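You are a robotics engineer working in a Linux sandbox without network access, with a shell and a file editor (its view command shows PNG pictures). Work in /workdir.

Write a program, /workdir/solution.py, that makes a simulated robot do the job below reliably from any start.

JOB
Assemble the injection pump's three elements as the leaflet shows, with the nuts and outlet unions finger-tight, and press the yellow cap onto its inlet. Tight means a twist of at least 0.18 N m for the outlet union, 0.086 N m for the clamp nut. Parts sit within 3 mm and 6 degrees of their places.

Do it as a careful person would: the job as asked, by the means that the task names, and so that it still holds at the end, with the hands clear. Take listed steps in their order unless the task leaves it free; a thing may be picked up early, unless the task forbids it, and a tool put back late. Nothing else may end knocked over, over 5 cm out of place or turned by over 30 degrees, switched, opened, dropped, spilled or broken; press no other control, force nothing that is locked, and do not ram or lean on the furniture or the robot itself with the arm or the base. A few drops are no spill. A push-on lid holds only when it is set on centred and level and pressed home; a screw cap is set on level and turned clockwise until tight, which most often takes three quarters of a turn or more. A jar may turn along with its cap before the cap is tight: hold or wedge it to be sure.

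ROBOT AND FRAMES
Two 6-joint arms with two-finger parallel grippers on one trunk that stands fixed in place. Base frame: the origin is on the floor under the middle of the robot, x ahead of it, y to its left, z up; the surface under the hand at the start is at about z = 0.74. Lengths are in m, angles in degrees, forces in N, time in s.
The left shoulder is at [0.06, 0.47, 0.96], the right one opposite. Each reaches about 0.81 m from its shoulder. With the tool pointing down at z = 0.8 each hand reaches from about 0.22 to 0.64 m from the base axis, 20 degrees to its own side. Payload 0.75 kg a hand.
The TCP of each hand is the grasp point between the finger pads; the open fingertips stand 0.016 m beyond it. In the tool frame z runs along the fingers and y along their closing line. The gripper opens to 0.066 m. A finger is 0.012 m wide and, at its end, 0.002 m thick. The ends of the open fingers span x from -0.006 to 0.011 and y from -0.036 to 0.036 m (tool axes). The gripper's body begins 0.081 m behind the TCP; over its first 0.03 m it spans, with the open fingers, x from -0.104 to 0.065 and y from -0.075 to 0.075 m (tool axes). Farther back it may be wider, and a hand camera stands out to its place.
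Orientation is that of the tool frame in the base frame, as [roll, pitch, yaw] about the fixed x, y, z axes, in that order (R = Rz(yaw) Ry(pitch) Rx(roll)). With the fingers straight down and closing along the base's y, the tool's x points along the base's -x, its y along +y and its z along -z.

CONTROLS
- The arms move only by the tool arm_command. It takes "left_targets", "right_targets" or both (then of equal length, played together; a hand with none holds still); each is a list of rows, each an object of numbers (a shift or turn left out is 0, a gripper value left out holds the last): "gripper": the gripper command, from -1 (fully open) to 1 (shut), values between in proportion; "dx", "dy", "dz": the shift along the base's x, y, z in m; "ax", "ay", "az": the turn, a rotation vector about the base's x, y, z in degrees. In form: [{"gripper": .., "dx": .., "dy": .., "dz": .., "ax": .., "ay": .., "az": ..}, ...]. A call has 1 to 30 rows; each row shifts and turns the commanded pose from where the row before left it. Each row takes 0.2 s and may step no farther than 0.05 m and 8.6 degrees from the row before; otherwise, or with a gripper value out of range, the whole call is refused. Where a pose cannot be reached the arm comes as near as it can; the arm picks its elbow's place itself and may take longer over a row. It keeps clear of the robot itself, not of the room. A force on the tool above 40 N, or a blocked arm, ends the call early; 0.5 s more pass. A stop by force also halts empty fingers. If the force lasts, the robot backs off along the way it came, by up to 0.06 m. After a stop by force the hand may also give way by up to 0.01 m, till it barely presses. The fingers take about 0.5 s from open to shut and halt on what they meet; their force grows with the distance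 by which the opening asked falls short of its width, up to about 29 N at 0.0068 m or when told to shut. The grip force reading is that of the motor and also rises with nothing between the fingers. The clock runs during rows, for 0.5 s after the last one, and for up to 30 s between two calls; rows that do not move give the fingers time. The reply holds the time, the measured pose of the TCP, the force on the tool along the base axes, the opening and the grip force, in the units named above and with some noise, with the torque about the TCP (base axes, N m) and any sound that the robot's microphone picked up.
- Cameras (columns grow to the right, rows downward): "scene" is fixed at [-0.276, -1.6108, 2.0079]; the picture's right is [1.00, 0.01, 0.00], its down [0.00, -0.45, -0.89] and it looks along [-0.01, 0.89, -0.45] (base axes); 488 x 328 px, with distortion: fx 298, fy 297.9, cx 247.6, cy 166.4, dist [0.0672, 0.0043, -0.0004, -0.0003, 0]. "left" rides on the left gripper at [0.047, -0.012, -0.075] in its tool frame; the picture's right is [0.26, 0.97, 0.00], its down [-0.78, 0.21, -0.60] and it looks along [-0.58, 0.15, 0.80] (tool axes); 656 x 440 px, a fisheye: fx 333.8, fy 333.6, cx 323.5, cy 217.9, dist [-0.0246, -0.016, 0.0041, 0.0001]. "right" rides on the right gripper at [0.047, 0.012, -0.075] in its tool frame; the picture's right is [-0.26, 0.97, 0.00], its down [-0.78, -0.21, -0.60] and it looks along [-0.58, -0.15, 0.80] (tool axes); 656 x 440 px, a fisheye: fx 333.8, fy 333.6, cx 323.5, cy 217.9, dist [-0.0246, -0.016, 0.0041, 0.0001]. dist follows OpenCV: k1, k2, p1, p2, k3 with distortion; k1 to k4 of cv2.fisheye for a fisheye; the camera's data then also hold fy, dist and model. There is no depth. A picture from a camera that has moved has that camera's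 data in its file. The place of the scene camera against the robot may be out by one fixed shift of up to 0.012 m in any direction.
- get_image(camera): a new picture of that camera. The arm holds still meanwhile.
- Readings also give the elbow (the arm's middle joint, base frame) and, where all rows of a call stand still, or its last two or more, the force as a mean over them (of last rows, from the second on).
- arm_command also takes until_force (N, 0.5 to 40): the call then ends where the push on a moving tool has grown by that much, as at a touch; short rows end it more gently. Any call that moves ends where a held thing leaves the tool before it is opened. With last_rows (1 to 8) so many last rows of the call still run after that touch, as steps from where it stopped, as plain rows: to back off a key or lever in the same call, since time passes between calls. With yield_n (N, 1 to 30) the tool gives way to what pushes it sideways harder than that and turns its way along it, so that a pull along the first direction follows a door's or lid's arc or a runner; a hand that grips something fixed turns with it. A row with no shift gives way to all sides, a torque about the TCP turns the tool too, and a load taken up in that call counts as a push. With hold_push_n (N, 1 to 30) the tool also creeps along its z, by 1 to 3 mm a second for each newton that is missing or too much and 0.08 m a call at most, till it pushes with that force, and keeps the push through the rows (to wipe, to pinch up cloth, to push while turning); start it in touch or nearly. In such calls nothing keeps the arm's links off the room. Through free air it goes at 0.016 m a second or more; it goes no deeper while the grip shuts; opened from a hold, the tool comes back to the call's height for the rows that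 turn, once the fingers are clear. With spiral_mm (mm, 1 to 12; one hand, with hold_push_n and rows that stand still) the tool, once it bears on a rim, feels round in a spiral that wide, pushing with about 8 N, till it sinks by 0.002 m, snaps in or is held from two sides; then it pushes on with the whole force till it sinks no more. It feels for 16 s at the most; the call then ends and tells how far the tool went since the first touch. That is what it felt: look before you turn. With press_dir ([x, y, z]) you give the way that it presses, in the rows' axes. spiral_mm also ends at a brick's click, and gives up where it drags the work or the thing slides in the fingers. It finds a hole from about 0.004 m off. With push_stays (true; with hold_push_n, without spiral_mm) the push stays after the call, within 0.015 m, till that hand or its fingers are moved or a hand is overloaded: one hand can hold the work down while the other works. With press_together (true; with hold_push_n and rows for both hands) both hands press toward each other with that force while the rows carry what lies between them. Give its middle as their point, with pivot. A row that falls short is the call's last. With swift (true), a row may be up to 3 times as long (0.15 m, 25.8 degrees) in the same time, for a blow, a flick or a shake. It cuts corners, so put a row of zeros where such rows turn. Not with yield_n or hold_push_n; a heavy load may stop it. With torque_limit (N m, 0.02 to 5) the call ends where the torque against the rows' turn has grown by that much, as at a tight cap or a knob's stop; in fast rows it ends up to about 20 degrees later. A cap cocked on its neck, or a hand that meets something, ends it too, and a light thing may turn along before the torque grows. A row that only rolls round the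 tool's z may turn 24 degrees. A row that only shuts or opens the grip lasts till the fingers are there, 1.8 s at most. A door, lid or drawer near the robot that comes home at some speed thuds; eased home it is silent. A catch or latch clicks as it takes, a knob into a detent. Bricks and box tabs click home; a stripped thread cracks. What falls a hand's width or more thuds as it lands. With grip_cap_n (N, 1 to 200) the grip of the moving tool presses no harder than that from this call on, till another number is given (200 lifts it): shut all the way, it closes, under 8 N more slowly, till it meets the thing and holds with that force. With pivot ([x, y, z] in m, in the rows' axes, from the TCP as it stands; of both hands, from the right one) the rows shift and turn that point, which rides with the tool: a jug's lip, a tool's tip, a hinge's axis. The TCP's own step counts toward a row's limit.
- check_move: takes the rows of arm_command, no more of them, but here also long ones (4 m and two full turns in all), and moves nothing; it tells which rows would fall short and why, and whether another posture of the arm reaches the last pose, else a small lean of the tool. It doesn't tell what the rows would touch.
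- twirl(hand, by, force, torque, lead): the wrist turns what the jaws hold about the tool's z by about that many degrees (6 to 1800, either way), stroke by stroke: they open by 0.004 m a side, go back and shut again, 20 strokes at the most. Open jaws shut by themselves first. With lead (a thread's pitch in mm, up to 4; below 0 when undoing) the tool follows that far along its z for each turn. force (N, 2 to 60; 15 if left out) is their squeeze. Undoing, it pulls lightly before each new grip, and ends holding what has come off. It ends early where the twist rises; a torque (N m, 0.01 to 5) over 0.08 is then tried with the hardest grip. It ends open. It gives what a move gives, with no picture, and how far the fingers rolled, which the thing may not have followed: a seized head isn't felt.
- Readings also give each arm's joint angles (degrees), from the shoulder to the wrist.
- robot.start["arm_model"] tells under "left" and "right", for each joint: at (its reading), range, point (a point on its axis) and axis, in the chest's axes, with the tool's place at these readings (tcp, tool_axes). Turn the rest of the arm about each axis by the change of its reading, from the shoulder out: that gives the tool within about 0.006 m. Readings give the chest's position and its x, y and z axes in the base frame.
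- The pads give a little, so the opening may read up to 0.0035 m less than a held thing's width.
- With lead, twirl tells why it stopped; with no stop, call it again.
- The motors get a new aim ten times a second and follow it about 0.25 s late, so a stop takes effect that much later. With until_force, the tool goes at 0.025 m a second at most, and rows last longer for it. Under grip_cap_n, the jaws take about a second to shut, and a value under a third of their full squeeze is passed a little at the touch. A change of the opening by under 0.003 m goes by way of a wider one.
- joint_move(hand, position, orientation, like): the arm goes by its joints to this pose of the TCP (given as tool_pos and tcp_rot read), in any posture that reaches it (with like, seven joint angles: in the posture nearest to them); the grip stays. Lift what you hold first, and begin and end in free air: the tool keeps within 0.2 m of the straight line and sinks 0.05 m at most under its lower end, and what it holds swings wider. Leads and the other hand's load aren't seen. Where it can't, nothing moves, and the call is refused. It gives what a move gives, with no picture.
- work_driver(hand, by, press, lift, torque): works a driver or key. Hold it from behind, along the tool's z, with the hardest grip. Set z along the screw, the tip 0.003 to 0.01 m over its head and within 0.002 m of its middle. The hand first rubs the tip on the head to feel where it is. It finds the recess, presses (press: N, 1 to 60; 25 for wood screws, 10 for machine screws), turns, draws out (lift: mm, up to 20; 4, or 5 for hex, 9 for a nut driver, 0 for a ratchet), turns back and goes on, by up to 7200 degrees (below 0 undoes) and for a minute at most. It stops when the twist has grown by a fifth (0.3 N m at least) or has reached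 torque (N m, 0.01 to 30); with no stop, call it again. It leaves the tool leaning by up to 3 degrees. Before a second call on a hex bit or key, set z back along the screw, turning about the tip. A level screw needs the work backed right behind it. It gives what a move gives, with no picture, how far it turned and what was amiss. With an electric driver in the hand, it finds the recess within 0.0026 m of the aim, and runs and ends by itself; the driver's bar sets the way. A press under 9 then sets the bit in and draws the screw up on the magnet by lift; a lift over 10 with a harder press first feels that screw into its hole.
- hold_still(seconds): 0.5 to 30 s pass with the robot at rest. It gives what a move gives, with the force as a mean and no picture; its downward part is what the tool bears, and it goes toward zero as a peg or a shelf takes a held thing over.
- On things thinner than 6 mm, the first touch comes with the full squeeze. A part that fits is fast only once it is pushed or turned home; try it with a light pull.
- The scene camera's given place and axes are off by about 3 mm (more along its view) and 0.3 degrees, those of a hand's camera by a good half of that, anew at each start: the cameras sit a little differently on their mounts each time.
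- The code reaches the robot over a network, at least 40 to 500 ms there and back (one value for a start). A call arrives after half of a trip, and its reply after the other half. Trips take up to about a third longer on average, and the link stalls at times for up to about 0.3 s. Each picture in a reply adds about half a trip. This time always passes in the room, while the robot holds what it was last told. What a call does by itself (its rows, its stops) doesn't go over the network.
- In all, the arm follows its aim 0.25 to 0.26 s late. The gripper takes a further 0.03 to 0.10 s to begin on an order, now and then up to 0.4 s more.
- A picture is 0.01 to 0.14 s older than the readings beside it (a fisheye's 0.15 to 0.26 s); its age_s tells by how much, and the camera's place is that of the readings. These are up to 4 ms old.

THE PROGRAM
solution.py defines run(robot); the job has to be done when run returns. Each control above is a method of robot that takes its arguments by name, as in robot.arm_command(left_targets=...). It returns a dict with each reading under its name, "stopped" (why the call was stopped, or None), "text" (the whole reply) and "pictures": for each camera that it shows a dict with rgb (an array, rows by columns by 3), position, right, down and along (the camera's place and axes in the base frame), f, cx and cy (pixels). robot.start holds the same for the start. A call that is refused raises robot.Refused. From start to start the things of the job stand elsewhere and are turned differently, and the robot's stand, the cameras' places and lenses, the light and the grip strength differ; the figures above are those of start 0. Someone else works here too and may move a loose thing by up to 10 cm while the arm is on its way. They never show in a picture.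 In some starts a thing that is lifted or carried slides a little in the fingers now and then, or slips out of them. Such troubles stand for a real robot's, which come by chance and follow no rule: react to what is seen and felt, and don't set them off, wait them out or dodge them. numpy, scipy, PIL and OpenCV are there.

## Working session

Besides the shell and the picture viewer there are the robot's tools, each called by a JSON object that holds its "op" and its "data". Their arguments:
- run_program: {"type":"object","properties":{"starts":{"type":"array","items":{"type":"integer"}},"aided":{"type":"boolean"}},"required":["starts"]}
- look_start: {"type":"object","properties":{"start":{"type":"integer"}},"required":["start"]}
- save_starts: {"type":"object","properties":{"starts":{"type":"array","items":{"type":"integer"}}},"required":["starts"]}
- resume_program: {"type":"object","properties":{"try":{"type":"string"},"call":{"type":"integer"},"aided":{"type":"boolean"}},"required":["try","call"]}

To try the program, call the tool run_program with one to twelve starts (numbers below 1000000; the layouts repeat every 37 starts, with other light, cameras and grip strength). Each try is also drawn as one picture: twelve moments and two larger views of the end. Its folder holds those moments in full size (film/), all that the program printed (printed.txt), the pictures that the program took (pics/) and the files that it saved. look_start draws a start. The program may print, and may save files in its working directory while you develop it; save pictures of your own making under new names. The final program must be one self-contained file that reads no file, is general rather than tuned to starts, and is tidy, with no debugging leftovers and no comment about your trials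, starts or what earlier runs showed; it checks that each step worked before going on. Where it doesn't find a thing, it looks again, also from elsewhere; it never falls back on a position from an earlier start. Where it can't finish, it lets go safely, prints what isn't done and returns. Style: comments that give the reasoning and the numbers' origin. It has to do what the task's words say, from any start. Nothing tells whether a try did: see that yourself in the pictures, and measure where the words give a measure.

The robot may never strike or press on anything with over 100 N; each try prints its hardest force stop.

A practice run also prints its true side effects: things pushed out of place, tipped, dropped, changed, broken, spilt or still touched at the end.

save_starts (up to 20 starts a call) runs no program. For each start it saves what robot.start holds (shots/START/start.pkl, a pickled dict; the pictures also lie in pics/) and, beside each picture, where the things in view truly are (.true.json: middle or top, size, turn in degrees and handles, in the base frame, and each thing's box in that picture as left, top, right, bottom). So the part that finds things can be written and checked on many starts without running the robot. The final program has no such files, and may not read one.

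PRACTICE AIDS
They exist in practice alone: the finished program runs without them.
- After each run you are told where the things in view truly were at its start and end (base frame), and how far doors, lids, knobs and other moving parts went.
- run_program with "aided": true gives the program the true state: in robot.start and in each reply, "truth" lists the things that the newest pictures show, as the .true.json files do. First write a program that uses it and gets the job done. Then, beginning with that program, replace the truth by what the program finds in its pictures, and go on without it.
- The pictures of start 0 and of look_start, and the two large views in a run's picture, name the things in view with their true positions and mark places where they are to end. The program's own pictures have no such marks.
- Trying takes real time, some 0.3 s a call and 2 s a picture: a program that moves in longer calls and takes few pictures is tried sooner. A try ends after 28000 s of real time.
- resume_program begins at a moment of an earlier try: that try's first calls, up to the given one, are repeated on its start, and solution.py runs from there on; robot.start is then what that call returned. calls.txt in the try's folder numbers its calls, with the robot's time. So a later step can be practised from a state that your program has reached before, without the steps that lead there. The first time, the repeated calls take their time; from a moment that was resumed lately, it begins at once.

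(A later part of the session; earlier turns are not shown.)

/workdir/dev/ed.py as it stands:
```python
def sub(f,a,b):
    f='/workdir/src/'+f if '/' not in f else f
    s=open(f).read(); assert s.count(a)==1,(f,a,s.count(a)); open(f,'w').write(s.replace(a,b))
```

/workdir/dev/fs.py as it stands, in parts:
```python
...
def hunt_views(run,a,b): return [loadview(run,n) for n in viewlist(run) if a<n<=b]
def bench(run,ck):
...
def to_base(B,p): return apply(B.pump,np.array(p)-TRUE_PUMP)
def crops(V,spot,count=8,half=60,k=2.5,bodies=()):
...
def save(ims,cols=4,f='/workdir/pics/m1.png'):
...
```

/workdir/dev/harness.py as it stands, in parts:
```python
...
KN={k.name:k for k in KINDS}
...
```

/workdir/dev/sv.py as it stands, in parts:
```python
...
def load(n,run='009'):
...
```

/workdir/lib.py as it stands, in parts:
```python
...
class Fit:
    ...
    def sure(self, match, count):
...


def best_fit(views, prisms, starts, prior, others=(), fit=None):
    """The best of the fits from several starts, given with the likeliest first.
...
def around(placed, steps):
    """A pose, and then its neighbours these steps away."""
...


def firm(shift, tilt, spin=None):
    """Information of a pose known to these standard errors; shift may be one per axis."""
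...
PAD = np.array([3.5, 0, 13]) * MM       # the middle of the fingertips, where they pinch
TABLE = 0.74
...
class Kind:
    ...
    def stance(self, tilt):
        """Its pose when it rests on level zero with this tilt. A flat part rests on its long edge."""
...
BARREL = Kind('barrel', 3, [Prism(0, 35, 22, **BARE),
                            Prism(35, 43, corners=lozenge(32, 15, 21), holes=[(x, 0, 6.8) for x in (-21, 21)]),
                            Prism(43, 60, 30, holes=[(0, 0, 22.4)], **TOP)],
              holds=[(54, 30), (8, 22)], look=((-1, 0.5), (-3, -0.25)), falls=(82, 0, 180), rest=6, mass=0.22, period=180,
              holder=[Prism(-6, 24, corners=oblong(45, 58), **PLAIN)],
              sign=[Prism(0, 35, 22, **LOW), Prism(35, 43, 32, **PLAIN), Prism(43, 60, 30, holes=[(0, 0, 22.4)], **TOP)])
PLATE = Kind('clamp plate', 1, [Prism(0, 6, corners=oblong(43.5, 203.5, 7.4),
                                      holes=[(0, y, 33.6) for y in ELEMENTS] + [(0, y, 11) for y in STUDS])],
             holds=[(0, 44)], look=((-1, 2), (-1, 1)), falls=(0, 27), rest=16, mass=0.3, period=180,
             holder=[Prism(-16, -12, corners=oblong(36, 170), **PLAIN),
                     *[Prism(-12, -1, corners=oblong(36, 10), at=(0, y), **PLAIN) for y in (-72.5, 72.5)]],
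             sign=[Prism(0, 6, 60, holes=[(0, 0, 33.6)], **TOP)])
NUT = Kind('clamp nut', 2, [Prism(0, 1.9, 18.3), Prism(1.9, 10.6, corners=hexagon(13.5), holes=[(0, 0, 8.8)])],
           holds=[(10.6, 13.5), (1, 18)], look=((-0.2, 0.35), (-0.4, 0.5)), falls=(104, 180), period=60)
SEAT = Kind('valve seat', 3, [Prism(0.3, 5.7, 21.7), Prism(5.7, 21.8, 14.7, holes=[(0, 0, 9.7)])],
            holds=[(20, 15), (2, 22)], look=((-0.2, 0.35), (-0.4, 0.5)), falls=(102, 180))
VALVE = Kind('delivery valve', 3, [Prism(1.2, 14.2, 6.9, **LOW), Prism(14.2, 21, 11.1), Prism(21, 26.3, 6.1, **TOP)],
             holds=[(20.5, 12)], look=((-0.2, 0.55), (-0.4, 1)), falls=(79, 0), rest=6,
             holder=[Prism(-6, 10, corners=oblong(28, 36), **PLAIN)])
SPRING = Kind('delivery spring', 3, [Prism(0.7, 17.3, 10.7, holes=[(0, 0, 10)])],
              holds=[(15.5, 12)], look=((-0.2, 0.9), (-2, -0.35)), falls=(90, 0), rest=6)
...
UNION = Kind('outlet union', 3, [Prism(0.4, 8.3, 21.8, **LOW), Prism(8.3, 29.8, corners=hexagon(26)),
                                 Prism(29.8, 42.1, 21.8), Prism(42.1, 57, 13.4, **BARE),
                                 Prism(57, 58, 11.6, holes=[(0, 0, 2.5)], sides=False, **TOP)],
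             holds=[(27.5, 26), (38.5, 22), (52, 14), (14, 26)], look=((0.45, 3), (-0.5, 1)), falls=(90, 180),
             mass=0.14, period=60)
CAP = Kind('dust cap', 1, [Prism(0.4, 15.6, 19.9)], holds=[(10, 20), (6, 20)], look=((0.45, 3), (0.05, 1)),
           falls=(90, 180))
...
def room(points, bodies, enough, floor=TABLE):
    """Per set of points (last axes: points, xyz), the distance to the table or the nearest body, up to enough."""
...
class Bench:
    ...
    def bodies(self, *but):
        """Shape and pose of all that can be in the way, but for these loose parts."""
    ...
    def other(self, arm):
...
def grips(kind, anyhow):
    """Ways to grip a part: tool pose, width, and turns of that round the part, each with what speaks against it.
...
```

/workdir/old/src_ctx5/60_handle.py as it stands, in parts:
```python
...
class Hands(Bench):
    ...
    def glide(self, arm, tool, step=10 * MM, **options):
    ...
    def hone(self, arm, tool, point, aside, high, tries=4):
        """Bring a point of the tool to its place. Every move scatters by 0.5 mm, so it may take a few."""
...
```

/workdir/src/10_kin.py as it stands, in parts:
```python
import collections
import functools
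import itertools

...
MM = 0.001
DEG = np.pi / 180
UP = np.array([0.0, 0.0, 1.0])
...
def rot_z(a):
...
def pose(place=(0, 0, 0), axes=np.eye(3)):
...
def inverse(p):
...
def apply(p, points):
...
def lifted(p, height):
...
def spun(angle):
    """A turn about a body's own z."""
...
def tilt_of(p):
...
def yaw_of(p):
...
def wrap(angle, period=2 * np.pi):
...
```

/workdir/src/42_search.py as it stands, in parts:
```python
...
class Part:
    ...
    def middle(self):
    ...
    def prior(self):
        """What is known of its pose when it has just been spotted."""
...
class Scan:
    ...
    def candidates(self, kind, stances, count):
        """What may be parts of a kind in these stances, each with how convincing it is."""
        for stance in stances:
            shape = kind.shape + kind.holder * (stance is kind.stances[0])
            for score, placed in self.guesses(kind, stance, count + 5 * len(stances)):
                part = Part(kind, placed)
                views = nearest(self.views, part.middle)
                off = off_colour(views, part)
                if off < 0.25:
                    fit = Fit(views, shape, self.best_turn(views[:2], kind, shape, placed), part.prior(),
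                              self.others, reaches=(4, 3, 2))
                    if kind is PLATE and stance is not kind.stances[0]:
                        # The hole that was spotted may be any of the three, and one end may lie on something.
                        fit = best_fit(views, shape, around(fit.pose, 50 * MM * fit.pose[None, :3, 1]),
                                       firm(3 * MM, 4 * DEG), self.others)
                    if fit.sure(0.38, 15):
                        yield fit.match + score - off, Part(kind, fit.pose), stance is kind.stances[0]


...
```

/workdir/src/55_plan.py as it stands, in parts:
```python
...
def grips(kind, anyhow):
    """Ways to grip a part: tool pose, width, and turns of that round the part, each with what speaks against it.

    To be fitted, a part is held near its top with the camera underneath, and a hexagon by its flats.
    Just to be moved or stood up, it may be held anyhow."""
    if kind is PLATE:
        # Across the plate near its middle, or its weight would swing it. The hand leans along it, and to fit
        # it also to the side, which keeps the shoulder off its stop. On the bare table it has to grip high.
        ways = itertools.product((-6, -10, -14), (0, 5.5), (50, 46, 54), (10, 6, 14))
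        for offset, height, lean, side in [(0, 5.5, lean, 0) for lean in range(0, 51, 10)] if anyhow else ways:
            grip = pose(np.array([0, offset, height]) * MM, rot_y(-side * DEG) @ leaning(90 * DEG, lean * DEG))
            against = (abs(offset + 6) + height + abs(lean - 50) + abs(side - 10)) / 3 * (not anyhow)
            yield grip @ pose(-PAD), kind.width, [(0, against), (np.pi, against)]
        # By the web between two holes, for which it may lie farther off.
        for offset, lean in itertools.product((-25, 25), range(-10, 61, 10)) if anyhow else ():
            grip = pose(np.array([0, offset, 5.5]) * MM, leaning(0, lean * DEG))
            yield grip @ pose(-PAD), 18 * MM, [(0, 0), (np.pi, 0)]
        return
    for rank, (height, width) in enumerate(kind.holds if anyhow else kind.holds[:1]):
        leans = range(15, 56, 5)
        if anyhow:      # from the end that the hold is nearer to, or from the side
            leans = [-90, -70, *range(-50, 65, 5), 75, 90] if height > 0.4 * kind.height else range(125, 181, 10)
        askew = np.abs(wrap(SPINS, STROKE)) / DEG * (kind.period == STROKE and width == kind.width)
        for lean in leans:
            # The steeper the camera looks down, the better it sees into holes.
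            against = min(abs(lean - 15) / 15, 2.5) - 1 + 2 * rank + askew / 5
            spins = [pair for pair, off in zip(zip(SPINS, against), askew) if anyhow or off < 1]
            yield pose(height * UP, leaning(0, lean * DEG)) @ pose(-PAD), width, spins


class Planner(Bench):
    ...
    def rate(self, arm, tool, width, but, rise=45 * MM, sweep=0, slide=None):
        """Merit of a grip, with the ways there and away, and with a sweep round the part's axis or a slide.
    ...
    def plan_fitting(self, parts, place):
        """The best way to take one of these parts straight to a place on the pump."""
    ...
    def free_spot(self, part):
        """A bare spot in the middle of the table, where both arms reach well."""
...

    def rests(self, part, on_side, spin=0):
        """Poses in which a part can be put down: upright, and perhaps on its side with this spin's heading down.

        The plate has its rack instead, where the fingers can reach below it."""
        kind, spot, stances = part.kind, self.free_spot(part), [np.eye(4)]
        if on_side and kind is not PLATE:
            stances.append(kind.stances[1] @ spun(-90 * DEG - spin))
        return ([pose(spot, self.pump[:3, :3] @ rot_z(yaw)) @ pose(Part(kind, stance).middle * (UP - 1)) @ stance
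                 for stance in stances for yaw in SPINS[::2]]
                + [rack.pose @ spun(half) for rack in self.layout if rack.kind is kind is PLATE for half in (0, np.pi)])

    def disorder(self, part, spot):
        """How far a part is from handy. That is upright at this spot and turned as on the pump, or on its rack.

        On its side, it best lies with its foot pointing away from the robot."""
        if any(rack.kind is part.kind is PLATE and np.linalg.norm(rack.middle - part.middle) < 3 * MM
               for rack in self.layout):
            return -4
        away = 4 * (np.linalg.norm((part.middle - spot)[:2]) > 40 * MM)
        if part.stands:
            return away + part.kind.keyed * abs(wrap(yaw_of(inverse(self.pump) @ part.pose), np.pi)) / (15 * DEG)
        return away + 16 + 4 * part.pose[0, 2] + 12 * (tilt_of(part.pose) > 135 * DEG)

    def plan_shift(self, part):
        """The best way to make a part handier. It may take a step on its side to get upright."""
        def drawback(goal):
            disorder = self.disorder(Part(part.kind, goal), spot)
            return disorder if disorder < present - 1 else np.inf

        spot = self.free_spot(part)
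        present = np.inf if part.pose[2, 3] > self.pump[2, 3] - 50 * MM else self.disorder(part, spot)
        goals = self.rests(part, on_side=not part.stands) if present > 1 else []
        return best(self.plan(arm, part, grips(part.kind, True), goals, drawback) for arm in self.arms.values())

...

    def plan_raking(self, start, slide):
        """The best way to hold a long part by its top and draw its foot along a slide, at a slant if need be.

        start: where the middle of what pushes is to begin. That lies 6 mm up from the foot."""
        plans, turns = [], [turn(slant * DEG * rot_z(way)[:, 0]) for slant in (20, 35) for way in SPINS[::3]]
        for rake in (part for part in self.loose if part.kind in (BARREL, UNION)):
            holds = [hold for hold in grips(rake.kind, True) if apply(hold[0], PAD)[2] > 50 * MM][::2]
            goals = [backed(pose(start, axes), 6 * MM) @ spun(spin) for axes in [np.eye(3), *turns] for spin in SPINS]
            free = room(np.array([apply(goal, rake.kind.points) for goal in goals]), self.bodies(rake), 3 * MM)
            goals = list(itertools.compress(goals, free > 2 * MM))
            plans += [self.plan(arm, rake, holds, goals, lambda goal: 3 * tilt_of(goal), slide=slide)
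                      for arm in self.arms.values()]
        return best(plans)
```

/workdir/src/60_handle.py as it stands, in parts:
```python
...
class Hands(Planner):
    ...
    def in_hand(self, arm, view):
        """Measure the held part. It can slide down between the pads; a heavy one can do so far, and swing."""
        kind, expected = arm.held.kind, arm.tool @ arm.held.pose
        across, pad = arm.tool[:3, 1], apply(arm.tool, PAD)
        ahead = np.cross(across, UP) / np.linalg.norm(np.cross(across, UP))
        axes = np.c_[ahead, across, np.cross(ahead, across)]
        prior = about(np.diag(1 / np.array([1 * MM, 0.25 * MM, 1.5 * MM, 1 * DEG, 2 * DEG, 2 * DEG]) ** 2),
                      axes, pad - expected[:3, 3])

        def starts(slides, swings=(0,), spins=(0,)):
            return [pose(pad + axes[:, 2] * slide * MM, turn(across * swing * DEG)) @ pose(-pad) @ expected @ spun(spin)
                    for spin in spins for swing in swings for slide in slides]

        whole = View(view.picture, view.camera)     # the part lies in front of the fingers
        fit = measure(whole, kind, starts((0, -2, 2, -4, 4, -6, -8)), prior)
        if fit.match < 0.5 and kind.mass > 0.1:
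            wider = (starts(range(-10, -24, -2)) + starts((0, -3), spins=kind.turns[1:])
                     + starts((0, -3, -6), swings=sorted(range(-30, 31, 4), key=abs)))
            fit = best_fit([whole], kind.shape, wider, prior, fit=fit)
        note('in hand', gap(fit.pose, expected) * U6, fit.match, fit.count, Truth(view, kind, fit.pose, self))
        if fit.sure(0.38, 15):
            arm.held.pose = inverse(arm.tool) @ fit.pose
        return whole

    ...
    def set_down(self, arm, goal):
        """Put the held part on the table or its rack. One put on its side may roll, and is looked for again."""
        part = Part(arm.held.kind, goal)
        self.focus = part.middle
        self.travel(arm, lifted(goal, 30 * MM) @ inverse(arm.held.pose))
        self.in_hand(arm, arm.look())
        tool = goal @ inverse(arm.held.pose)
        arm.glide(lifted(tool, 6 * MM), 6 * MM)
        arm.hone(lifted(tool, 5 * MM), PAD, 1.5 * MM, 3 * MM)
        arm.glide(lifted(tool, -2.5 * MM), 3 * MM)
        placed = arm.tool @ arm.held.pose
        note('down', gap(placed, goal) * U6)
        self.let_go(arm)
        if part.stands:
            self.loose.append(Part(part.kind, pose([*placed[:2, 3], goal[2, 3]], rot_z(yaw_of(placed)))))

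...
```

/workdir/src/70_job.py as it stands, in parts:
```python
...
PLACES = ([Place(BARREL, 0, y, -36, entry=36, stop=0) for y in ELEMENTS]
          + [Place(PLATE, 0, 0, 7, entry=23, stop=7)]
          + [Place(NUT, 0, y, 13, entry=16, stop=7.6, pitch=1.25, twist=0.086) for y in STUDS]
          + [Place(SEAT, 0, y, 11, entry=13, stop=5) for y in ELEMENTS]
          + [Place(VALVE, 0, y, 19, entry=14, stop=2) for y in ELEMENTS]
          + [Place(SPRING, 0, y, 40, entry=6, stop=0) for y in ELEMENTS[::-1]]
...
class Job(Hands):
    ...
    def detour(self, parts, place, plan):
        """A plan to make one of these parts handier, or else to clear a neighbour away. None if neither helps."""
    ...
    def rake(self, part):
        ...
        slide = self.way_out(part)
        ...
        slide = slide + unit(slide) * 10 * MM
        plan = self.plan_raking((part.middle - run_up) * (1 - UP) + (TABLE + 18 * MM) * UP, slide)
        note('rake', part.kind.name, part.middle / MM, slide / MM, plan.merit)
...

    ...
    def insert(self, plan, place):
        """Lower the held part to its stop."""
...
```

```bash
cd /workdir && grep -v '^[0-9]* *~' runs/045_start31/notes.txt | grep -A150 -e '----- valve seat at y = 0' | cut -c1-215 | grep -v '^ ' | grep -v hone | awk '/candidate/{if(++n>3)next} !/candidate/{n=0} 1' | head -64; echo ==== 27; grep -v '^[0-9]* *~' runs/045_start27/notes.txt | grep -A24 -e '----- valve seat at y = 0' | cut -c1-215 | grep -v hone;  echo ==== 28; grep -v '^[0-9]* *~' runs/045_start28/notes.txt | grep -A24 -e '----- delivery valve at y = -50' | cut -c1-215 | grep -v hone
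```

```text
506 ----- valve seat at y = 0 mm
506 plan 10.39
506 fetch left valve seat 10.39 35.00 -40.67 0.0149 0.0379
509 inspect [0.0 0.6 0.1 0.0 0.0 0.0] 0.83 129 T[1.4 0.8 -0.2] y-89 t0 z-123
513 closed 13.80 [-1.1 -0.5 0.8 -0.4 0.2 0.0]
516 in hand [0.8 0.0 0.5 -0.5 -0.6 0.1] 0.79 227 T[0.4 0.1 -0.2] y-90 t1 z-85
516 carried [535.3 529.4 531.4 544.3 558.0 565.7 571.6 247.5 250.1 230.3 174.8 82.4 39.2 28.1 780.5 798.5 853.2 906.3 943.4 935.4 918.5]
517 !! arm_command None stopped in row 14 (left hand): the held thing left the tool; the commanded pose is now the measured one []
517 TROUBLE lib.Trouble: the valve seat slipped out ['mount', 'attempt', 'insert', 'insert', 'carry', 'travel', 'follow', 'follow', 'play', 'order', 'check_hold']
517 == ck trouble517 call 517 t 1081.00 wall 1179
533   candidate valve seat 0.51 0.0440 [487.2 82.2 749.5] 101.63 T--
533   candidate valve seat 0.51 0.16 [485.6 41.2 749.3] 104.10 T--
533   candidate valve seat 0.51 0.0468 [487.2 70.5 749.4] 101.73 T--
557 found valve seat 0.64 [538.4 280.6 748.5]
557   candidate valve seat 0.34 0.19 [486.8 100.2 748.9] 104.49 T--
557 plan 9.95
557 fetch left valve seat 9.95 35.00 -40.67 0.0108 0.0379
560 inspect [0.0 -0.9 1.0 0.0 0.0 0.0] 0.86 146 T[0.0 0.3 0.2] y-122 t0 z-123
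564 closed 13.90 [0.7 0.8 1.0 0.0 -0.5 0.0]
567 in hand [0.8 0.0 1.1 0.6 -0.9 0.0] 0.79 231 T[0.8 -0.4 -0.4] y-121 t1 z-85
567 carried [610.6 576.6 522.9 502.4 527.0 558.0 571.6 223.6 229.3 214.1 164.0 93.1 42.4 28.1 780.3 790.7 820.2 864.5 906.0 920.3 918.5]
571 in hand [-0.2 0.1 0.1 -0.1 -0.1 0.0] 0.82 231 T[-0.4 -0.1 -1.5] y-122 t0 z31
571 pump [0.4 0.1 1.3 0.0 0.0 0.0] 0.69 892
573   at 3.00 [0.7 -0.2 4.8 -0.1 -0.2]
574   at 3.00 [0.3 -0.3 2.9 -0.1 0.0]
579 pump [-0.2 0.6 1.2 0.1 0.0 0.0] 0.64 760
579 locate [0.1 0.4 0.0 0.1 -0.4 0.0] 0.90 79 T[0.2 -1.0 -1.1] y-120 t0 z11
579 == ck p07 call 579 t 1183.20 wall 1296
579 ----- valve seat at y = 50 mm
579 plan -inf
579 fetch left valve seat -4.43 90.00 -170.67 101.15 102.00
582 inspect [0.3 0.1 -0.4 -2.2 -1.7 -0.3] 0.64 121 T[0.8 0.8 1.7] y-138 t102 z-129
586 closed 13.00 [0.1 -0.4 0.9 0.1 0.1 -0.1]
589 in hand [0.3 -0.4 3.5 1.9 1.5 0.1] 0.46 202 T[1.3 -0.4 -1.0] y-136 t103 z-89
589 carried [532.3 526.1 499.2 463.3 413.6 392.2 390.5 289.3 286.4 246.5 175.1 75.6 32.1 21.7 795.4 817.5 859.5 872.0 844.0 805.8 781.8]
593 in hand [-0.4 -0.1 0.7 0.6 -3.6 0.0] 0.48 202 T[-0.3 2.2 -2.0] y106 t104 z-104
596 down [1.0 -2.6 2.7 -0.2 -0.3 0.1]
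613   candidate valve seat 0.66 0.00 [382.0 20.8 750.5] 104.00 T[-0.6 2.4 0.0] y105 t102 z-129
613 found valve seat 0.66 [382.0 20.8 750.5]
613   candidate valve seat 0.37 0.12 [485.5 236.8 748.9] 103.83 T--
613   candidate valve seat 0.14 0.20 [670.6 304.7 751.4] 177.23 T--
613 plan -inf
613 rake valve seat [382.0 20.8 750.5] [26.8 -22.5 0.0] 8.65
613 fetch right outlet union 8.65 10.00 60.00 0.0571 0.00
616 inspect [0.0 1.5 -0.2 0.0 0.0 -0.3] 0.73 211 T[-3.7 -0.6 1.0] y-120 t0 z-123
621 closed 13.10 [0.3 -0.2 1.6 0.2 0.4 -0.2]
624 in hand [1.0 0.8 2.0 0.9 -0.7 -0.9] 0.68 278 T[-2.6 -0.1 -0.6] y-121 t1 z-84
624 carried [584.2 558.8 485.7 410.1 364.9 353.6 360.5 -277.2 -280.5 -255.4 -178.1 -67.0 15.2 38.9 781.6 785.2 794.3 803.2 804.3 796.8 792.0]
627 in hand [0.4 0.2 -1.3 0.1 -0.4 -2.1] 0.67 279 T[0.4 1.1 1.8] y-82 t1 z-73
630 carried [384.3 384.3 382.6 382.6 380.8 380.8 380.0 17.8 17.8 18.8 18.8 19.6 19.6 20.0 789.4 789.4 781.5 781.5 773.6 773.6 770.0]
633 in hand [0.1 0.0 0.0 0.0 -0.1 -0.3] 0.63 278 T[-0.7 1.2 1.8] y-80 t0 z-91
635 down [0.8 0.3 0.1 0.1 -0.2 -0.1]
652   candidate valve seat 0.54 0.00 [396.6 4.9 749.9] 101.46 T[1.7 1.1 0.6] y120 t104 z-130
652   candidate valve seat 0.51 0.0048 [589.0 -239.3 749.7] 102.21 T--
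652   candidate valve seat 0.42 0.08 [599.3 -242.4 749.6] 100.23 T--
730 found valve seat 0.63 [396.8 9.7 750.8]
730   candidate valve seat 0.52 0.00 [403.7 6.9 748.2] 103.62 T[-5.4 -1.0 2.3] y120 t104 z-130
730   candidate valve seat 0.44 0.0318 [595.8 -241.0 748.9] 101.14 T--
730   candidate valve seat 0.44 0.00 [395.1 6.5 750.5] 101.40 T[3.3 -0.5 0.1] y120 t104 z-130
730 plan 4.79
731 fetch left valve seat 4.79 25.00 -40.67 0.0140 0.0379
734 inspect [-1.3 -3.7 3.3 0.0 0.0 0.0] 0.36 9 T[2.9 0.0 -3.5] y120 t104 z-130
734 TROUBLE lib.Trouble: the valve seat is no longer where it was ['mount', 'attempt', 'bring', 'fetch', 'inspect']
734 == ck trouble734 call 734 t 1490.30 wall 1665
==== 27
430 ----- valve seat at y = 0 mm
430 plan 10.33
430 fetch left valve seat 10.33 35.00 -40.98 0.0013 0.0189
433 inspect [0.3 -0.7 0.6 0.0 0.0 0.0] 0.74 149 T[0.3 0.5 -1.0] y-68 t0 z-123
436 closed 13.80 [-1.3 1.3 0.7 0.4 0.2 0.0]
439 in hand [-0.2 0.7 0.8 -0.1 -0.4 0.2] 0.76 229 T[0.0 -0.1 -1.6] y-69 t0 z-84
439 carried [544.7 517.2 477.2 475.4 514.8 548.9 564.5 256.4 258.7 240.3 174.8 96.5 39.4 20.7 781.6 793.6 823.1 874.6 913.7 924.4 917.6]
440 !! arm_command None stopped in row 10 (left hand): the held thing left the tool; the commanded pose is now the measured one []
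440 TROUBLE lib.Trouble: the valve seat slipped out ['mount', 'attempt', 'insert', 'insert', 'carry', 'travel', 'follow', 'follow', 'play', 'order', 'check_hold']
440 == ck trouble440 call 440 t 981.00 wall 1058
456   candidate valve seat 0.56 0.0213 [481.9 135.4 749.4] 101.55 T[-21.4 58.7 2.1] y-71 t0 z-123
456   candidate valve seat 0.51 0.0603 [499.9 163.6 749.5] 101.11 T[-38.9 30.3 2.0] y-71 t0 z-123
480   candidate valve seat 0.54 0.00 [582.6 303.6 750.9] 103.06 T[0.8 -5.2 -1.3] y-98 t101 z-131
480   candidate valve seat 0.51 0.0072 [775.9 248.7 749.3] 107.21 T--
480   candidate valve seat 0.39 0.12 [474.4 342.9 749.5] 100.64 T[55.6 40.4 2.1] y-122 t0 z-123
480   candidate valve seat 0.38 0.12 [480.9 141.6 749.0] 103.08 T[-20.3 52.5 2.6] y-71 t0 z-123
480   candidate valve seat 0.33 0.14 [508.8 163.7 749.2] 100.37 T[-47.8 29.9 2.4] y-71 t0 z-123
517   candidate valve seat 0.39 0.12 [474.4 342.9 749.5] 100.64 T[55.6 40.4 2.1] y-122 t0 z-123
517   candidate valve seat 0.36 0.17 [464.3 -284.6 749.9] 99.77 T--
517   candidate valve seat 0.36 0.14 [463.8 -313.0 750.0] 99.73 T--
517   candidate valve seat 0.35 0.16 [464.1 -301.1 750.0] 99.90 T--
517   candidate valve seat 0.34 0.16 [464.5 -273.6 750.0] 100.50 T--
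517 plan 10.20
518 fetch left valve seat 10.20 35.00 -40.98 0.0087 0.0189
==== 28
496 ----- delivery valve at y = -50 mm
496 plan 6.76
496 fetch left delivery valve 6.76 45.00 -40.65 0.0069 0.0062
499 inspect [-0.5 1.6 3.2 0.0 0.0 0.0] 0.65 66 T[-0.8 -2.3 -2.2] y-90 t0 z-117
502 closed 10.40 [-1.0 -0.5 1.0 0.2 0.1 -0.6]
503 !! arm_command None stopped in row 6 (left hand): the held thing left the tool; the commanded pose is now the measured one []
503 TROUBLE lib.Trouble: the delivery valve slipped out ['mount', 'attempt', 'bring', 'fetch', 'glide', 'follow', 'follow', 'play', 'order', 'check_hold']
503 == ck trouble503 call 503 t 1154.10 wall 1225
519   candidate delivery valve 0.91 0.00 [504.1 230.3 759.1] 0.0039 T[-1.3 0.6 2.0] y-101 t12 z-118
519 found delivery valve 0.91 [504.1 230.3 759.1]
519   candidate delivery valve 0.39 0.23 [504.7 230.0 752.2] 0.0049 T[-1.9 0.9 8.8] y-101 t12 z-118
519   candidate delivery valve 0.36 0.23 [747.6 300.5 759.0] 0.0022 T--
519   candidate delivery valve 0.35 0.17 [739.9 247.2 746.4] 79.66 T--
519   candidate delivery valve 0.34 0.16 [740.2 262.5 746.4] 79.86 T--
519   candidate delivery valve 0.33 0.22 [740.4 274.8 746.4] 80.08 T--
519   candidate delivery valve 0.32 0.16 [737.8 234.7 745.9] 77.83 T--
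519 plan 6.76
519 fetch left delivery valve 6.76 45.00 -40.65 0.0026 0.0062
522 inspect [2.1 0.7 0.6 0.0 0.0 0.0] 0.60 63 T[-3.3 -1.3 0.6] y-90 t0 z-117
527 closed 10.60 [-0.4 0.8 0.4 -0.1 0.7 -0.3]
530 in hand [-0.7 -0.4 1.1 -1.0 -0.8 0.0] 0.69 131 T[-2.0 -1.0 -0.4] y-90 t2 z-78
```

```bash
cd /workdir && cat > dev/t90.py <<'E'
import sys; sys.path[:0]=['/workdir','/workdir/dev']
from fs import *
ims=[]
for run,ck,a,b,p in (('045_start27','trouble440',441,517,[0.579,0.308,0.749]),('045_start31','trouble517',518,583,None),('045_start31','trouble734',636,734,[0.391,0.008,0.749])):
    B=bench(run,ck); V=hunt_views(run,a,b)
    spot=to_base(B,p) if p else np.array([0.5384,0.2806,0.7485])
    ims+=crops(V,spot,4,half=45,k=3.3)
save(ims)
E
python3 dev/t90.py; cat dev/t60.py; grep -h -B3 'left the tool' runs/04[0-5]_*/notes.txt runs/039*/notes.txt | grep -c 'left the tool'; for f in runs/039_* runs/040_* runs/043_* runs/045_*; do echo -n "$(basename $f | cut -c10-): "; grep -h -E 'slipped out' $f/printed.txt | sed 's/.*: the //; s/ slipped out//' | tr '\n' ','; done
```

```text
from mock import *
def case(n,K,xy,yaw,st):
    R,B=make(n); B.hunt=lambda *a:None; harness.OUT[0]=open('/tmp/mock%d.txt'%n,'w')
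    place=[p for p in PLACES if p.kind is K][-1]
    for p in PLACES[:PLACES.index(place)+1]:
        c=[q for q in B.loose if q.kind is p.kind]
        if c: B.loose.remove(c[0])
        if p is not place: B.record(p,Part(p.kind,p.pose))
    S=K.stances[st]; part=Part(K,pose(np.r_[xy,TABLE]+B.pump[:3,3]*[1,1,0]-TRUE_PUMP*[1,1,0],rot_z(yaw*DEG))@pose(Part(K,S).middle*(UP-1))@S)
    if room(apply(part.pose,K.points),B.bodies(),0.01,0)<0: return
    B.loose.append(part); t=time.time()
    print(K.name,xy,part.pose[:3,2],end=' ')
    for step in range(4):
        pl=B.plan_fitting([part],place); sh=B.detour([part],place,pl) if pl.merit<2 else None
        if not sh: print('FIT %.1f'%pl.merit if pl.arm else 'NONE',end=' '); break
        print('[%s %.1f pick %.1f w%.0f ->%.0f]'%(sh.arm.hand[0],sh.merit,B.rate(sh.arm,part,part.pose@sh.grip,sh.width),sh.width*1000,tilt_of(sh.goal)/DEG),end=' '); part.pose=sh.goal
        if part.stands and K is UNION: print('UP',end=' '); break
    print('%.0fs'%(time.time()-t),flush=True)
rs=np.random.RandomState(int(sys.argv[2]))
for k in range(int(sys.argv[3])):
    if sys.argv[1]=='u': case(1,UNION,np.array([rs.uniform(0.3,0.62),rs.uniform(-0.42,0.15)]).round(3),rs.uniform(0,360),1 if k else 2)
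    else: case(1,BARREL,np.array([rs.uniform(0.3,0.62),rs.uniform(-0.08,0.42)]).round(3),rs.uniform(0,360),1 if k else 3)
34
1: 10: 11: 12: 2: 3: 4: 5: 6: 7: 8: 9: 13: barrel,14: 15: 16: barrel,barrel,barrel,17: 18: 19: 38: outlet union,39: 40: barrel,41: 42: 43: 44: 45: 46: 47: 48: 49: 50: 51: 52: 53: clamp plate,54: 20: 21: 22: 23: 24: clamp plate,25: 26: 27: valve seat,28: delivery valve,29: 30: clamp plate,31: valve seat,
```

View /workdir/pics/m1.png

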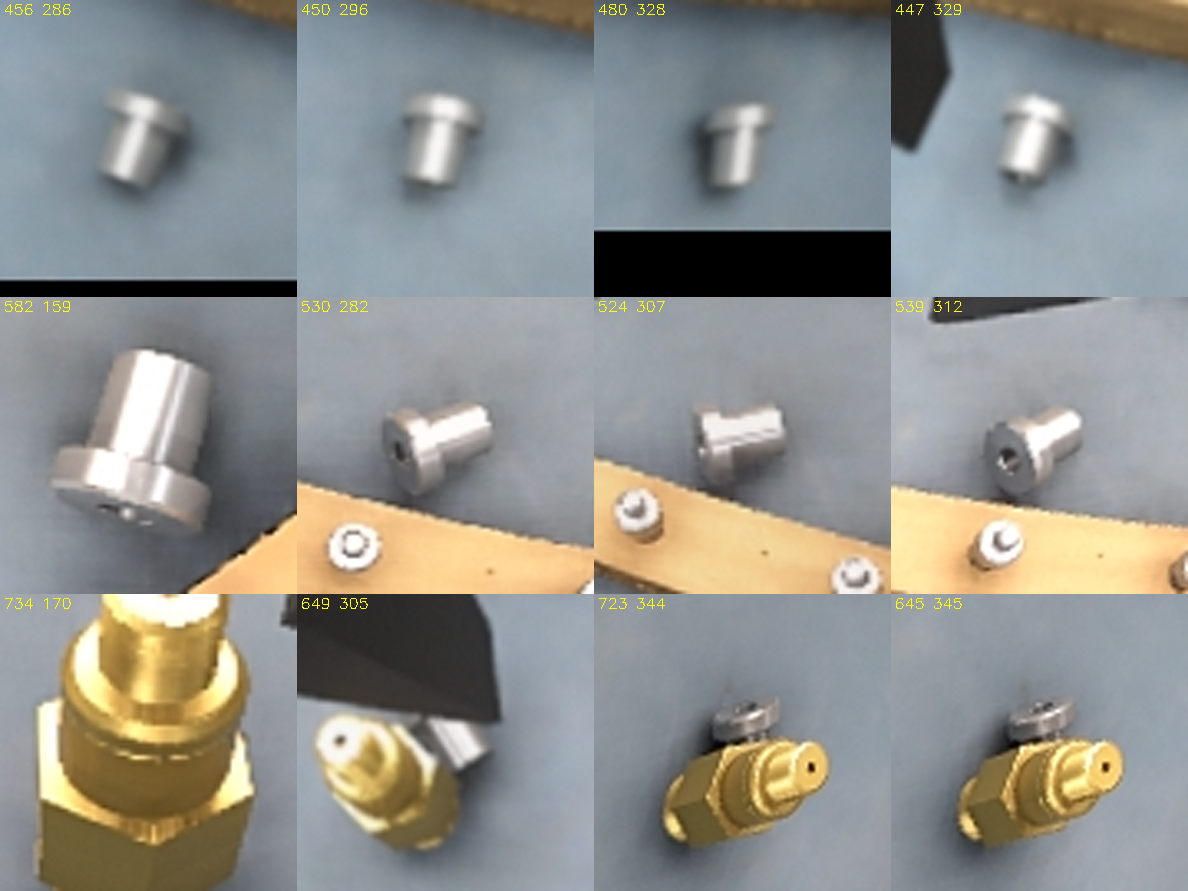

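```bash
cd /workdir && python3 - <<'E'
import sys; sys.path.insert(0,'dev')
from ed import sub
sub('42_search.py','''                    if kind is PLATE and stance is not kind.stances[0]:
                        # The hole that was spotted may be any of the three, and one end may lie on something.
                        fit = best_fit(views, shape, around(fit.pose, 50 * MM * fit.pose[None, :3, 1]),
                                       firm(3 * MM, 4 * DEG), self.others)
                    if fit.sure(0.38, 15):
                        yield fit.match + score - off, Part(kind, fit.pose), stance is kind.stances[0]
''','''                    if kind is PLATE:
                        # The hole that was spotted may be any of the three, and one end may lie on something.
                        fit = best_fit(views, shape, around(fit.pose, 50 * MM * fit.pose[None, :3, 1]),
                                       part.prior() if laid_out else firm(3 * MM, 4 * DEG), self.others)
                    if fit.sure(0.38, 15):
                        yield fit.match + score - off, Part(kind, fit.pose), laid_out
''')
sub('42_search.py','''            shape = kind.shape + kind.holder * (stance is kind.stances[0])
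''','''            laid_out = stance is kind.stances[0]
            shape = kind.shape + kind.holder * laid_out
''')
sub('60_handle.py','range(-10, -24, -2)','range(-10, -40, -2)')
sub('60_handle.py','''        arm.glide(lifted(tool, 6 * MM), 6 * MM)
        arm.hone(lifted(tool, 5 * MM), PAD, 1.5 * MM, 3 * MM)
        arm.glide(lifted(tool, -2.5 * MM), 3 * MM)
''','''        arm.glide(lifted(tool, 6 * MM), 6 * MM)
        with contextlib.suppress(Trouble):      # what meets the table early is down too
            arm.hone(lifted(tool, 5 * MM), PAD, 1.5 * MM, 3 * MM)
            arm.glide(lifted(tool, -2.5 * MM), 3 * MM)
''')
sub('10_kin.py','import collections\n','import collections\nimport contextlib\n')
sub('55_plan.py','''    def rests(self, part, on_side, spin=0):
        """Poses in which a part can be put down: upright, and perhaps on its side with this spin's heading down.

        The plate has its rack instead, where the fingers can reach below it."""
        kind, spot, stances = part.kind, self.free_spot(part), [np.eye(4)]
        if on_side and kind is not PLATE:
            stances.append(kind.stances[1] @ spun(-90 * DEG - spin))
''','''    def rests(self, part, fallen, spin=0):
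        """Poses in which a part that is gripped with this spin can be put down.

        If a fallen one cannot be turned quite upright, it may be left to rock back from 0.6 of the tilt at
        which it would tip, or go on its side. The plate has its rack, where the fingers can reach below it."""
        kind, spot, stances = part.kind, self.free_spot(part), [np.eye(4)]
        if fallen and kind is not PLATE:
            rock = 0.6 * np.arctan2(kind.shape[0].extent, kind.height / 2)
            stances += [kind.stance(tilt) @ spun(-90 * DEG - spin) for tilt in (rock, -rock, tilt_of(kind.stances[1]))]
''')
sub('55_plan.py','''        if part.stands:
            return away + part.kind.keyed * abs(wrap(yaw_of(inverse(self.pump) @ part.pose), np.pi)) / (15 * DEG)
''','''        askew = part.kind.keyed * abs(wrap(yaw_of(inverse(self.pump) @ part.pose), np.pi)) / (15 * DEG)
        if tilt_of(part.pose) < 45 * DEG:
            return away + askew + 3 * (tilt_of(part.pose) > 5 * DEG)
''')
sub('55_plan.py','on_side=not part.stands','fallen=not part.stands')
sub('55_plan.py','''    def plan_raking(self, start, slide):''','''    def plan_raking(self, part, start, slide):''')
sub('55_plan.py','''for rake in (part for part in self.loose if part.kind in (BARREL, UNION)):''','''for rake in (other for other in self.loose if other.kind in (BARREL, UNION) and other is not part):''')
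sub('70_job.py','self.plan_raking((part.middle','self.plan_raking(part, (part.middle')
E
python3 build.py; cat > dev/t92.py <<'E'
# planner coverage for fallen parts
import sys; sys.path[:0]=['/workdir','/workdir/dev']
from fs import *
def light(run,ck):
    u=pickle.Unpickler(open(f'/workdir/runs/{run}/ck_{ck}.pkl','rb')); u.persistent_load=lambda p: None if p=='robot' or p[:4]=='view' else KN[p[5:]] if p[:4]=='kind' else PLACES[int(p[5:])]
    return u.load()[1]
IDX={BARREL:(0,1,2),NUT:(4,5),SEAT:(6,7,8),VALVE:(9,10,11),SPRING:(12,13,14),UNION:(15,16,17),CAP:(18,)}
def case(rs,K,spread=0.05,st=1):
    k=rs.choice(IDX[K]); run='045_start%d'%rs.choice([20,21,22,23,25,26,29]); B=light(run,'p%02d'%(k-1) if k else 'survey'); place=PLACES[k]
    part=[p for p in B.loose if p.kind is K][0]; B.loose.remove(part); S=K.stances[st]; home=part.middle
    while 1:
        part.pose=pose(np.r_[home[:2]+rs.randn(2)*spread-[0.02,0.02*np.sign(home[1])],TABLE],rot_z(rs.uniform(0,6.28)))@pose(Part(K,S).middle*(UP-1))@S
        if room(apply(part.pose,K.points),B.bodies(),0.03,0)>0: break
    r=room(apply(part.pose,K.points),B.bodies(),0.03,0); B.loose.append(part); t=time.time()
    print(K.name[-6:],run[-2:],k,(part.middle[:2]*1000).round(),'top %.0f room %.0f'%(np.degrees(np.arctan2(part.pose[1,2],part.pose[0,2])),r*1000),end=' ')
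    for step in range(4):
        pl=B.plan_fitting([part],place); sh=B.detour([part],place,pl) if pl.merit<2 else None
        if not sh: print('FIT %.1f'%pl.merit if pl.arm else 'NONE',end=' '); break
        print('[%s%s %.1f pick %.1f w%.0f ->%.0f]'%(sh.arm.hand[0],'' if sh.part is part else ' other',sh.merit,B.rate(sh.arm,sh.part.pose@sh.grip,sh.width,[sh.part]),sh.width*1000,tilt_of(sh.goal)/DEG),end=' '); sh.part.pose=sh.goal
        if tilt_of(part.pose)<45*DEG: print('UP',end=' '); break
    print('%.0fs'%(time.time()-t),flush=True)
if __name__=='__main__':
    rs=np.random.RandomState(int(sys.argv[2]))
    for name in sys.argv[1].split(','):
        for k in range(int(sys.argv[3])): case(rs,globals()[name],st=int(sys.argv[4]) if len(sys.argv)>4 else 1)
E
export OMP_NUM_THREADS=1 OPENBLAS_NUM_THREADS=1; (timeout 280 python3 dev/t92.py SEAT,NUT,CAP 1 10 > /tmp/a.txt 2>&1 &) ; timeout 280 python3 dev/t92.py VALVE,SPRING 1 12; sleep 5; cat /tmp/a.txt
```

```text
 valve 23 10 [446. 187.] top -57 room 30 NONE 14s
 valve 26 9 [359. 147.] top -112 room 30 FIT 8.8 0s
 valve 26 11 [517. 307.] top -57 room 1 NONE 15s
 valve 21 10 [469. 325.] top 151 room 6 FIT 3.3 0s
 valve 26 11 [407. 257.] top 14 room 30 FIT 9.5 0s
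 valve 22 9 [434. 385.] top -166 room 30 FIT 6.7 0s
 valve 21 11 [521. 324.] top 16 room 7 FIT 6.3 0s
 valve 25 10 [438. 218.] top -120 room 30 FIT 8.4 0s
 valve 22 9 [482. 388.] top 71 room 1 FIT 8.3 0s
 valve 29 9 [421. 256.] top -116 room 30 FIT 8.3 0s
 valve 25 9 [549. 307.] top 36 room 23 FIT 6.2 0s
 valve 20 9 [474. 260.] top -103 room 9 [l 1.1 pick 0.6 w12 ->0] UP 4s
spring 23 14 [ 427. -232.] top -108 room 30 FIT 5.0 0s
spring 29 14 [ 387. -153.] top -5 room 30 FIT 5.2 0s
spring 29 12 [ 494. -332.] top -131 room 30 FIT 4.1 0s
spring 22 13 [ 497. -227.] top -84 room 21 FIT 5.7 0s
spring 20 13 [ 467. -303.] top -114 room 30 FIT 5.7 0s
spring 25 12 [ 497. -179.] top 166 room 30 FIT 5.1 0s
spring 26 13 [ 429. -184.] top 93 room 30 FIT 5.1 0s
spring 21 13 [ 448. -242.] top 121 room 30 FIT 5.7 0s
spring 29 14 [ 461. -228.] top -162 room 30 [r 3.5 pick 5.0 w12 ->19] UP 4s
spring 26 13 [ 451. -111.] top -139 room 23 [r 1.9 pick 1.5 w12 ->0] UP 4s
spring 26 12 [ 418. -163.] top -68 room 30 FIT 5.1 0s
spring 20 14 [ 515. -340.] top 111 room 30 FIT 5.7 0s
e seat 23 7 [540. 235.] top -57 room 5 [l -16.9 pick 0.9 w22 ->102] [r 5.6 pick 6.5 w15 ->27] UP 6s
e seat 26 6 [458. 242.] top -145 room 6 [l 2.5 pick 4.5 w15 ->27] UP 3s
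e seat 22 7 [433. 385.] top -7 room 30 [l 4.3 pick 7.9 w15 ->27] UP 3s
e seat 22 8 [567. 296.] top -57 room 30 [l 1.3 pick 5.6 w15 ->27] UP 3s
e seat 21 7 [546. 323.] top -151 room 22 [l 2.2 pick 5.5 w15 ->27] UP 4s
e seat 21 8 [584. 398.] top 152 room 30 [l 4.7 pick 6.7 w15 ->27] UP 4s
e seat 21 7 [516. 382.] top -78 room 2 [l -7.8 pick 6.3 w22 ->102] [r 4.4 pick 5.9 w15 ->27] UP 8s
e seat 20 8 [610. 172.] top -166 room 1 NONE 15s
e seat 21 8 [581. 308.] top 16 room 30 [l 2.1 pick 4.9 w15 ->27] UP 4s
```

```bash
cd /workdir && sleep 60; tail -n +10 /tmp/a.txt; cat > dev/t90.py <<'E'
from t92 import *
B=light('045_start23','p09'); K=VALVE
part=[p for p in B.loose if p.kind is K][0]; S=K.stances[1]
for top in (-57,):
    part.pose=pose([0.446,0.187,TABLE],rot_z((top+90)*DEG))@pose(Part(K,S).middle*(UP-1))@S
    print(part.pose)
    arm=B.arms['left']
    for grip,w,spins in grips(K,True):
        r=[B.rate(arm,part.pose@spun(s)@grip,w,[part]) for s,_ in spins]; t=part.pose@spun(spins[np.argmax(r)][0])@grip
        puts=[(round(B.rate(arm,g@grip,w,[part]),1),round(tilt_of(g)/DEG)) for g in B.rests(part,True)]
        print(round(np.degrees(np.arctan2(grip[0,2],-grip[2,2]))),round(max(r),1),round(np.arccos(-t[2,2])/DEG),[max(p for p in puts if p[1]==a) for a in sorted({p[1] for p in puts})])
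E
cd dev; python3 t90.py
```

```text
e seat 25 7 [537. 264.] top -120 room 11 [l -3.2 pick 0.2 w15 ->27] UP 4s
mp nut 22 4 [ 636. -497.] top 114 room 30 [r -1.1 pick 6.0 w14 ->36] UP 3s
mp nut 23 5 [ 531. -497.] top -108 room 30 [r -1.2 pick 6.0 w14 ->36] UP 3s
mp nut 23 5 [ 599. -408.] top -74 room 26 [r -1.2 pick 6.0 w14 ->36] UP 3s
mp nut 29 5 [ 417. -226.] top 71 room 30 [r -0.1 pick 5.4 w14 ->36] UP 4s
mp nut 25 5 [ 503. -481.] top 145 room 30 [r -1.2 pick 6.0 w14 ->36] UP 3s
mp nut 20 5 [ 626. -315.] top 37 room 1 [r -11.8 pick 3.0 w18 ->104] [l 2.7 pick 4.4 w14 ->36] UP 7s
mp nut 25 4 [ 532. -406.] top -133 room 30 [r -1.2 pick 6.0 w14 ->36] UP 3s
mp nut 22 4 [ 561. -413.] top -167 room 30 [r -1.1 pick 4.4 w14 ->36] UP 3s
mp nut 22 4 [ 627. -421.] top 47 room 30 [r -0.9 pick 3.0 w14 ->36] UP 3s
mp nut 20 4 [ 448. -420.] top -35 room 30 [r 0.1 pick 5.4 w14 ->36] UP 3s
st cap 29 18 [647. 436.] top 39 room 30 [l 1.5 pick 7.0 w20 ->31] UP 4s
st cap 21 18 [402. 397.] top 7 room 30 FIT 9.6 1s
st cap 20 18 [566. 370.] top -114 room 30 FIT 2.4 1s
st cap 25 18 [373. 402.] top 93 room 30 FIT 7.8 1s
st cap 20 18 [578. 348.] top -28 room 30 [l 1.5 pick 7.6 w20 ->31] UP 4s
st cap 25 18 [480. 392.] top 104 room 13 FIT 7.8 1s
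st cap 20 18 [564. 371.] top 115 room 30 FIT 7.8 1s
st cap 29 18 [580. 435.] top -162 room 30 FIT 7.3 1s
st cap 26 18 [556. 464.] top 64 room 30 FIT 8.2 1s
st cap 29 18 [615. 513.] top -41 room 30 [l 3.8 pick 5.2 w20 ->31] UP 4s
[[ 0.84 -0.1   0.53  0.44]
 [ 0.54  0.16 -0.82  0.2 ]
 [ 0.    0.98  0.19  0.74]
 [ 0.    0.    0.    1.  ]]
-90 6.0 11 [(-inf, 0), (-inf, 9), (-inf, 79)]
-70 6.0 9 [(-inf, 0), (np.float64(-44.4), 9), (-inf, 79)]
-50 -inf 83 [(np.float64(-12.6), 0), (np.float64(6.0), 9), (-inf, 79)]
-45 -inf 82 [(np.float64(1.8), 0), (np.float64(6.0), 9), (-inf, 79)]
-40 -inf 82 [(np.float64(6.0), 0), (np.float64(6.0), 9), (-inf, 79)]
-35 -inf 81 [(np.float64(6.0), 0), (np.float64(6.0), 9), (-inf, 79)]
-30 -inf 80 [(np.float64(6.0), 0), (np.float64(6.0), 9), (-inf, 79)]
-25 -inf 80 [(np.float64(6.0), 0), (np.float64(6.0), 9), (-inf, 79)]
-20 -inf 80 [(np.float64(6.0), 0), (np.float64(6.0), 9), (-inf, 79)]
-15 -inf 79 [(np.float64(5.3), 0), (np.float64(6.0), 9), (-inf, 79)]
-10 -inf 79 [(np.float64(2.7), 0), (np.float64(6.0), 9), (-inf, 79)]
-5 -inf 79 [(-inf, 0), (np.float64(5.2), 9), (-inf, 79)]
0 -inf 79 [(-inf, 0), (-inf, 9), (-inf, 79)]
5 -inf 79 [(-inf, 0), (np.float64(6.3), 9), (-inf, 79)]
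10 -inf 79 [(-inf, 0), (np.float64(7.8), 9), (-inf, 79)]
15 -inf 79 [(np.float64(6.9), 0), (np.float64(7.8), 9), (np.float64(-64.5), 79)]
20 -inf 80 [(np.float64(8.0), 0), (np.float64(7.8), 9), (np.float64(-51.1), 79)]
25 -inf 80 [(np.float64(8.0), 0), (np.float64(7.4), 9), (np.float64(-37.3), 79)]
30 -inf 80 [(np.float64(8.0), 0), (np.float64(7.8), 9), (np.float64(-23.1), 79)]
35 -inf 81 [(np.float64(7.5), 0), (np.float64(7.8), 9), (np.float64(-8.8), 79)]
40 -inf 82 [(np.float64(6.9), 0), (np.float64(7.8), 9), (np.float64(1.7), 79)]
45 -inf 82 [(np.float64(6.6), 0), (np.float64(7.3), 9), (np.float64(6.0), 79)]
50 -inf 83 [(np.float64(6.4), 0), (np.float64(7.3), 9), (np.float64(6.0), 79)]
55 -13.6 43 [(np.float64(-3.6), 0), (np.float64(5.6), 9), (np.float64(6.0), 79)]
60 -6.3 34 [(np.float64(-6.4), 0), (np.float64(5.8), 9), (np.float64(6.0), 79)]
75 2.9 29 [(-inf, 0), (-inf, 9), (-inf, 79)]
90 7.5 11 [(-inf, 0), (-inf, 9), (-inf, 79)]
```

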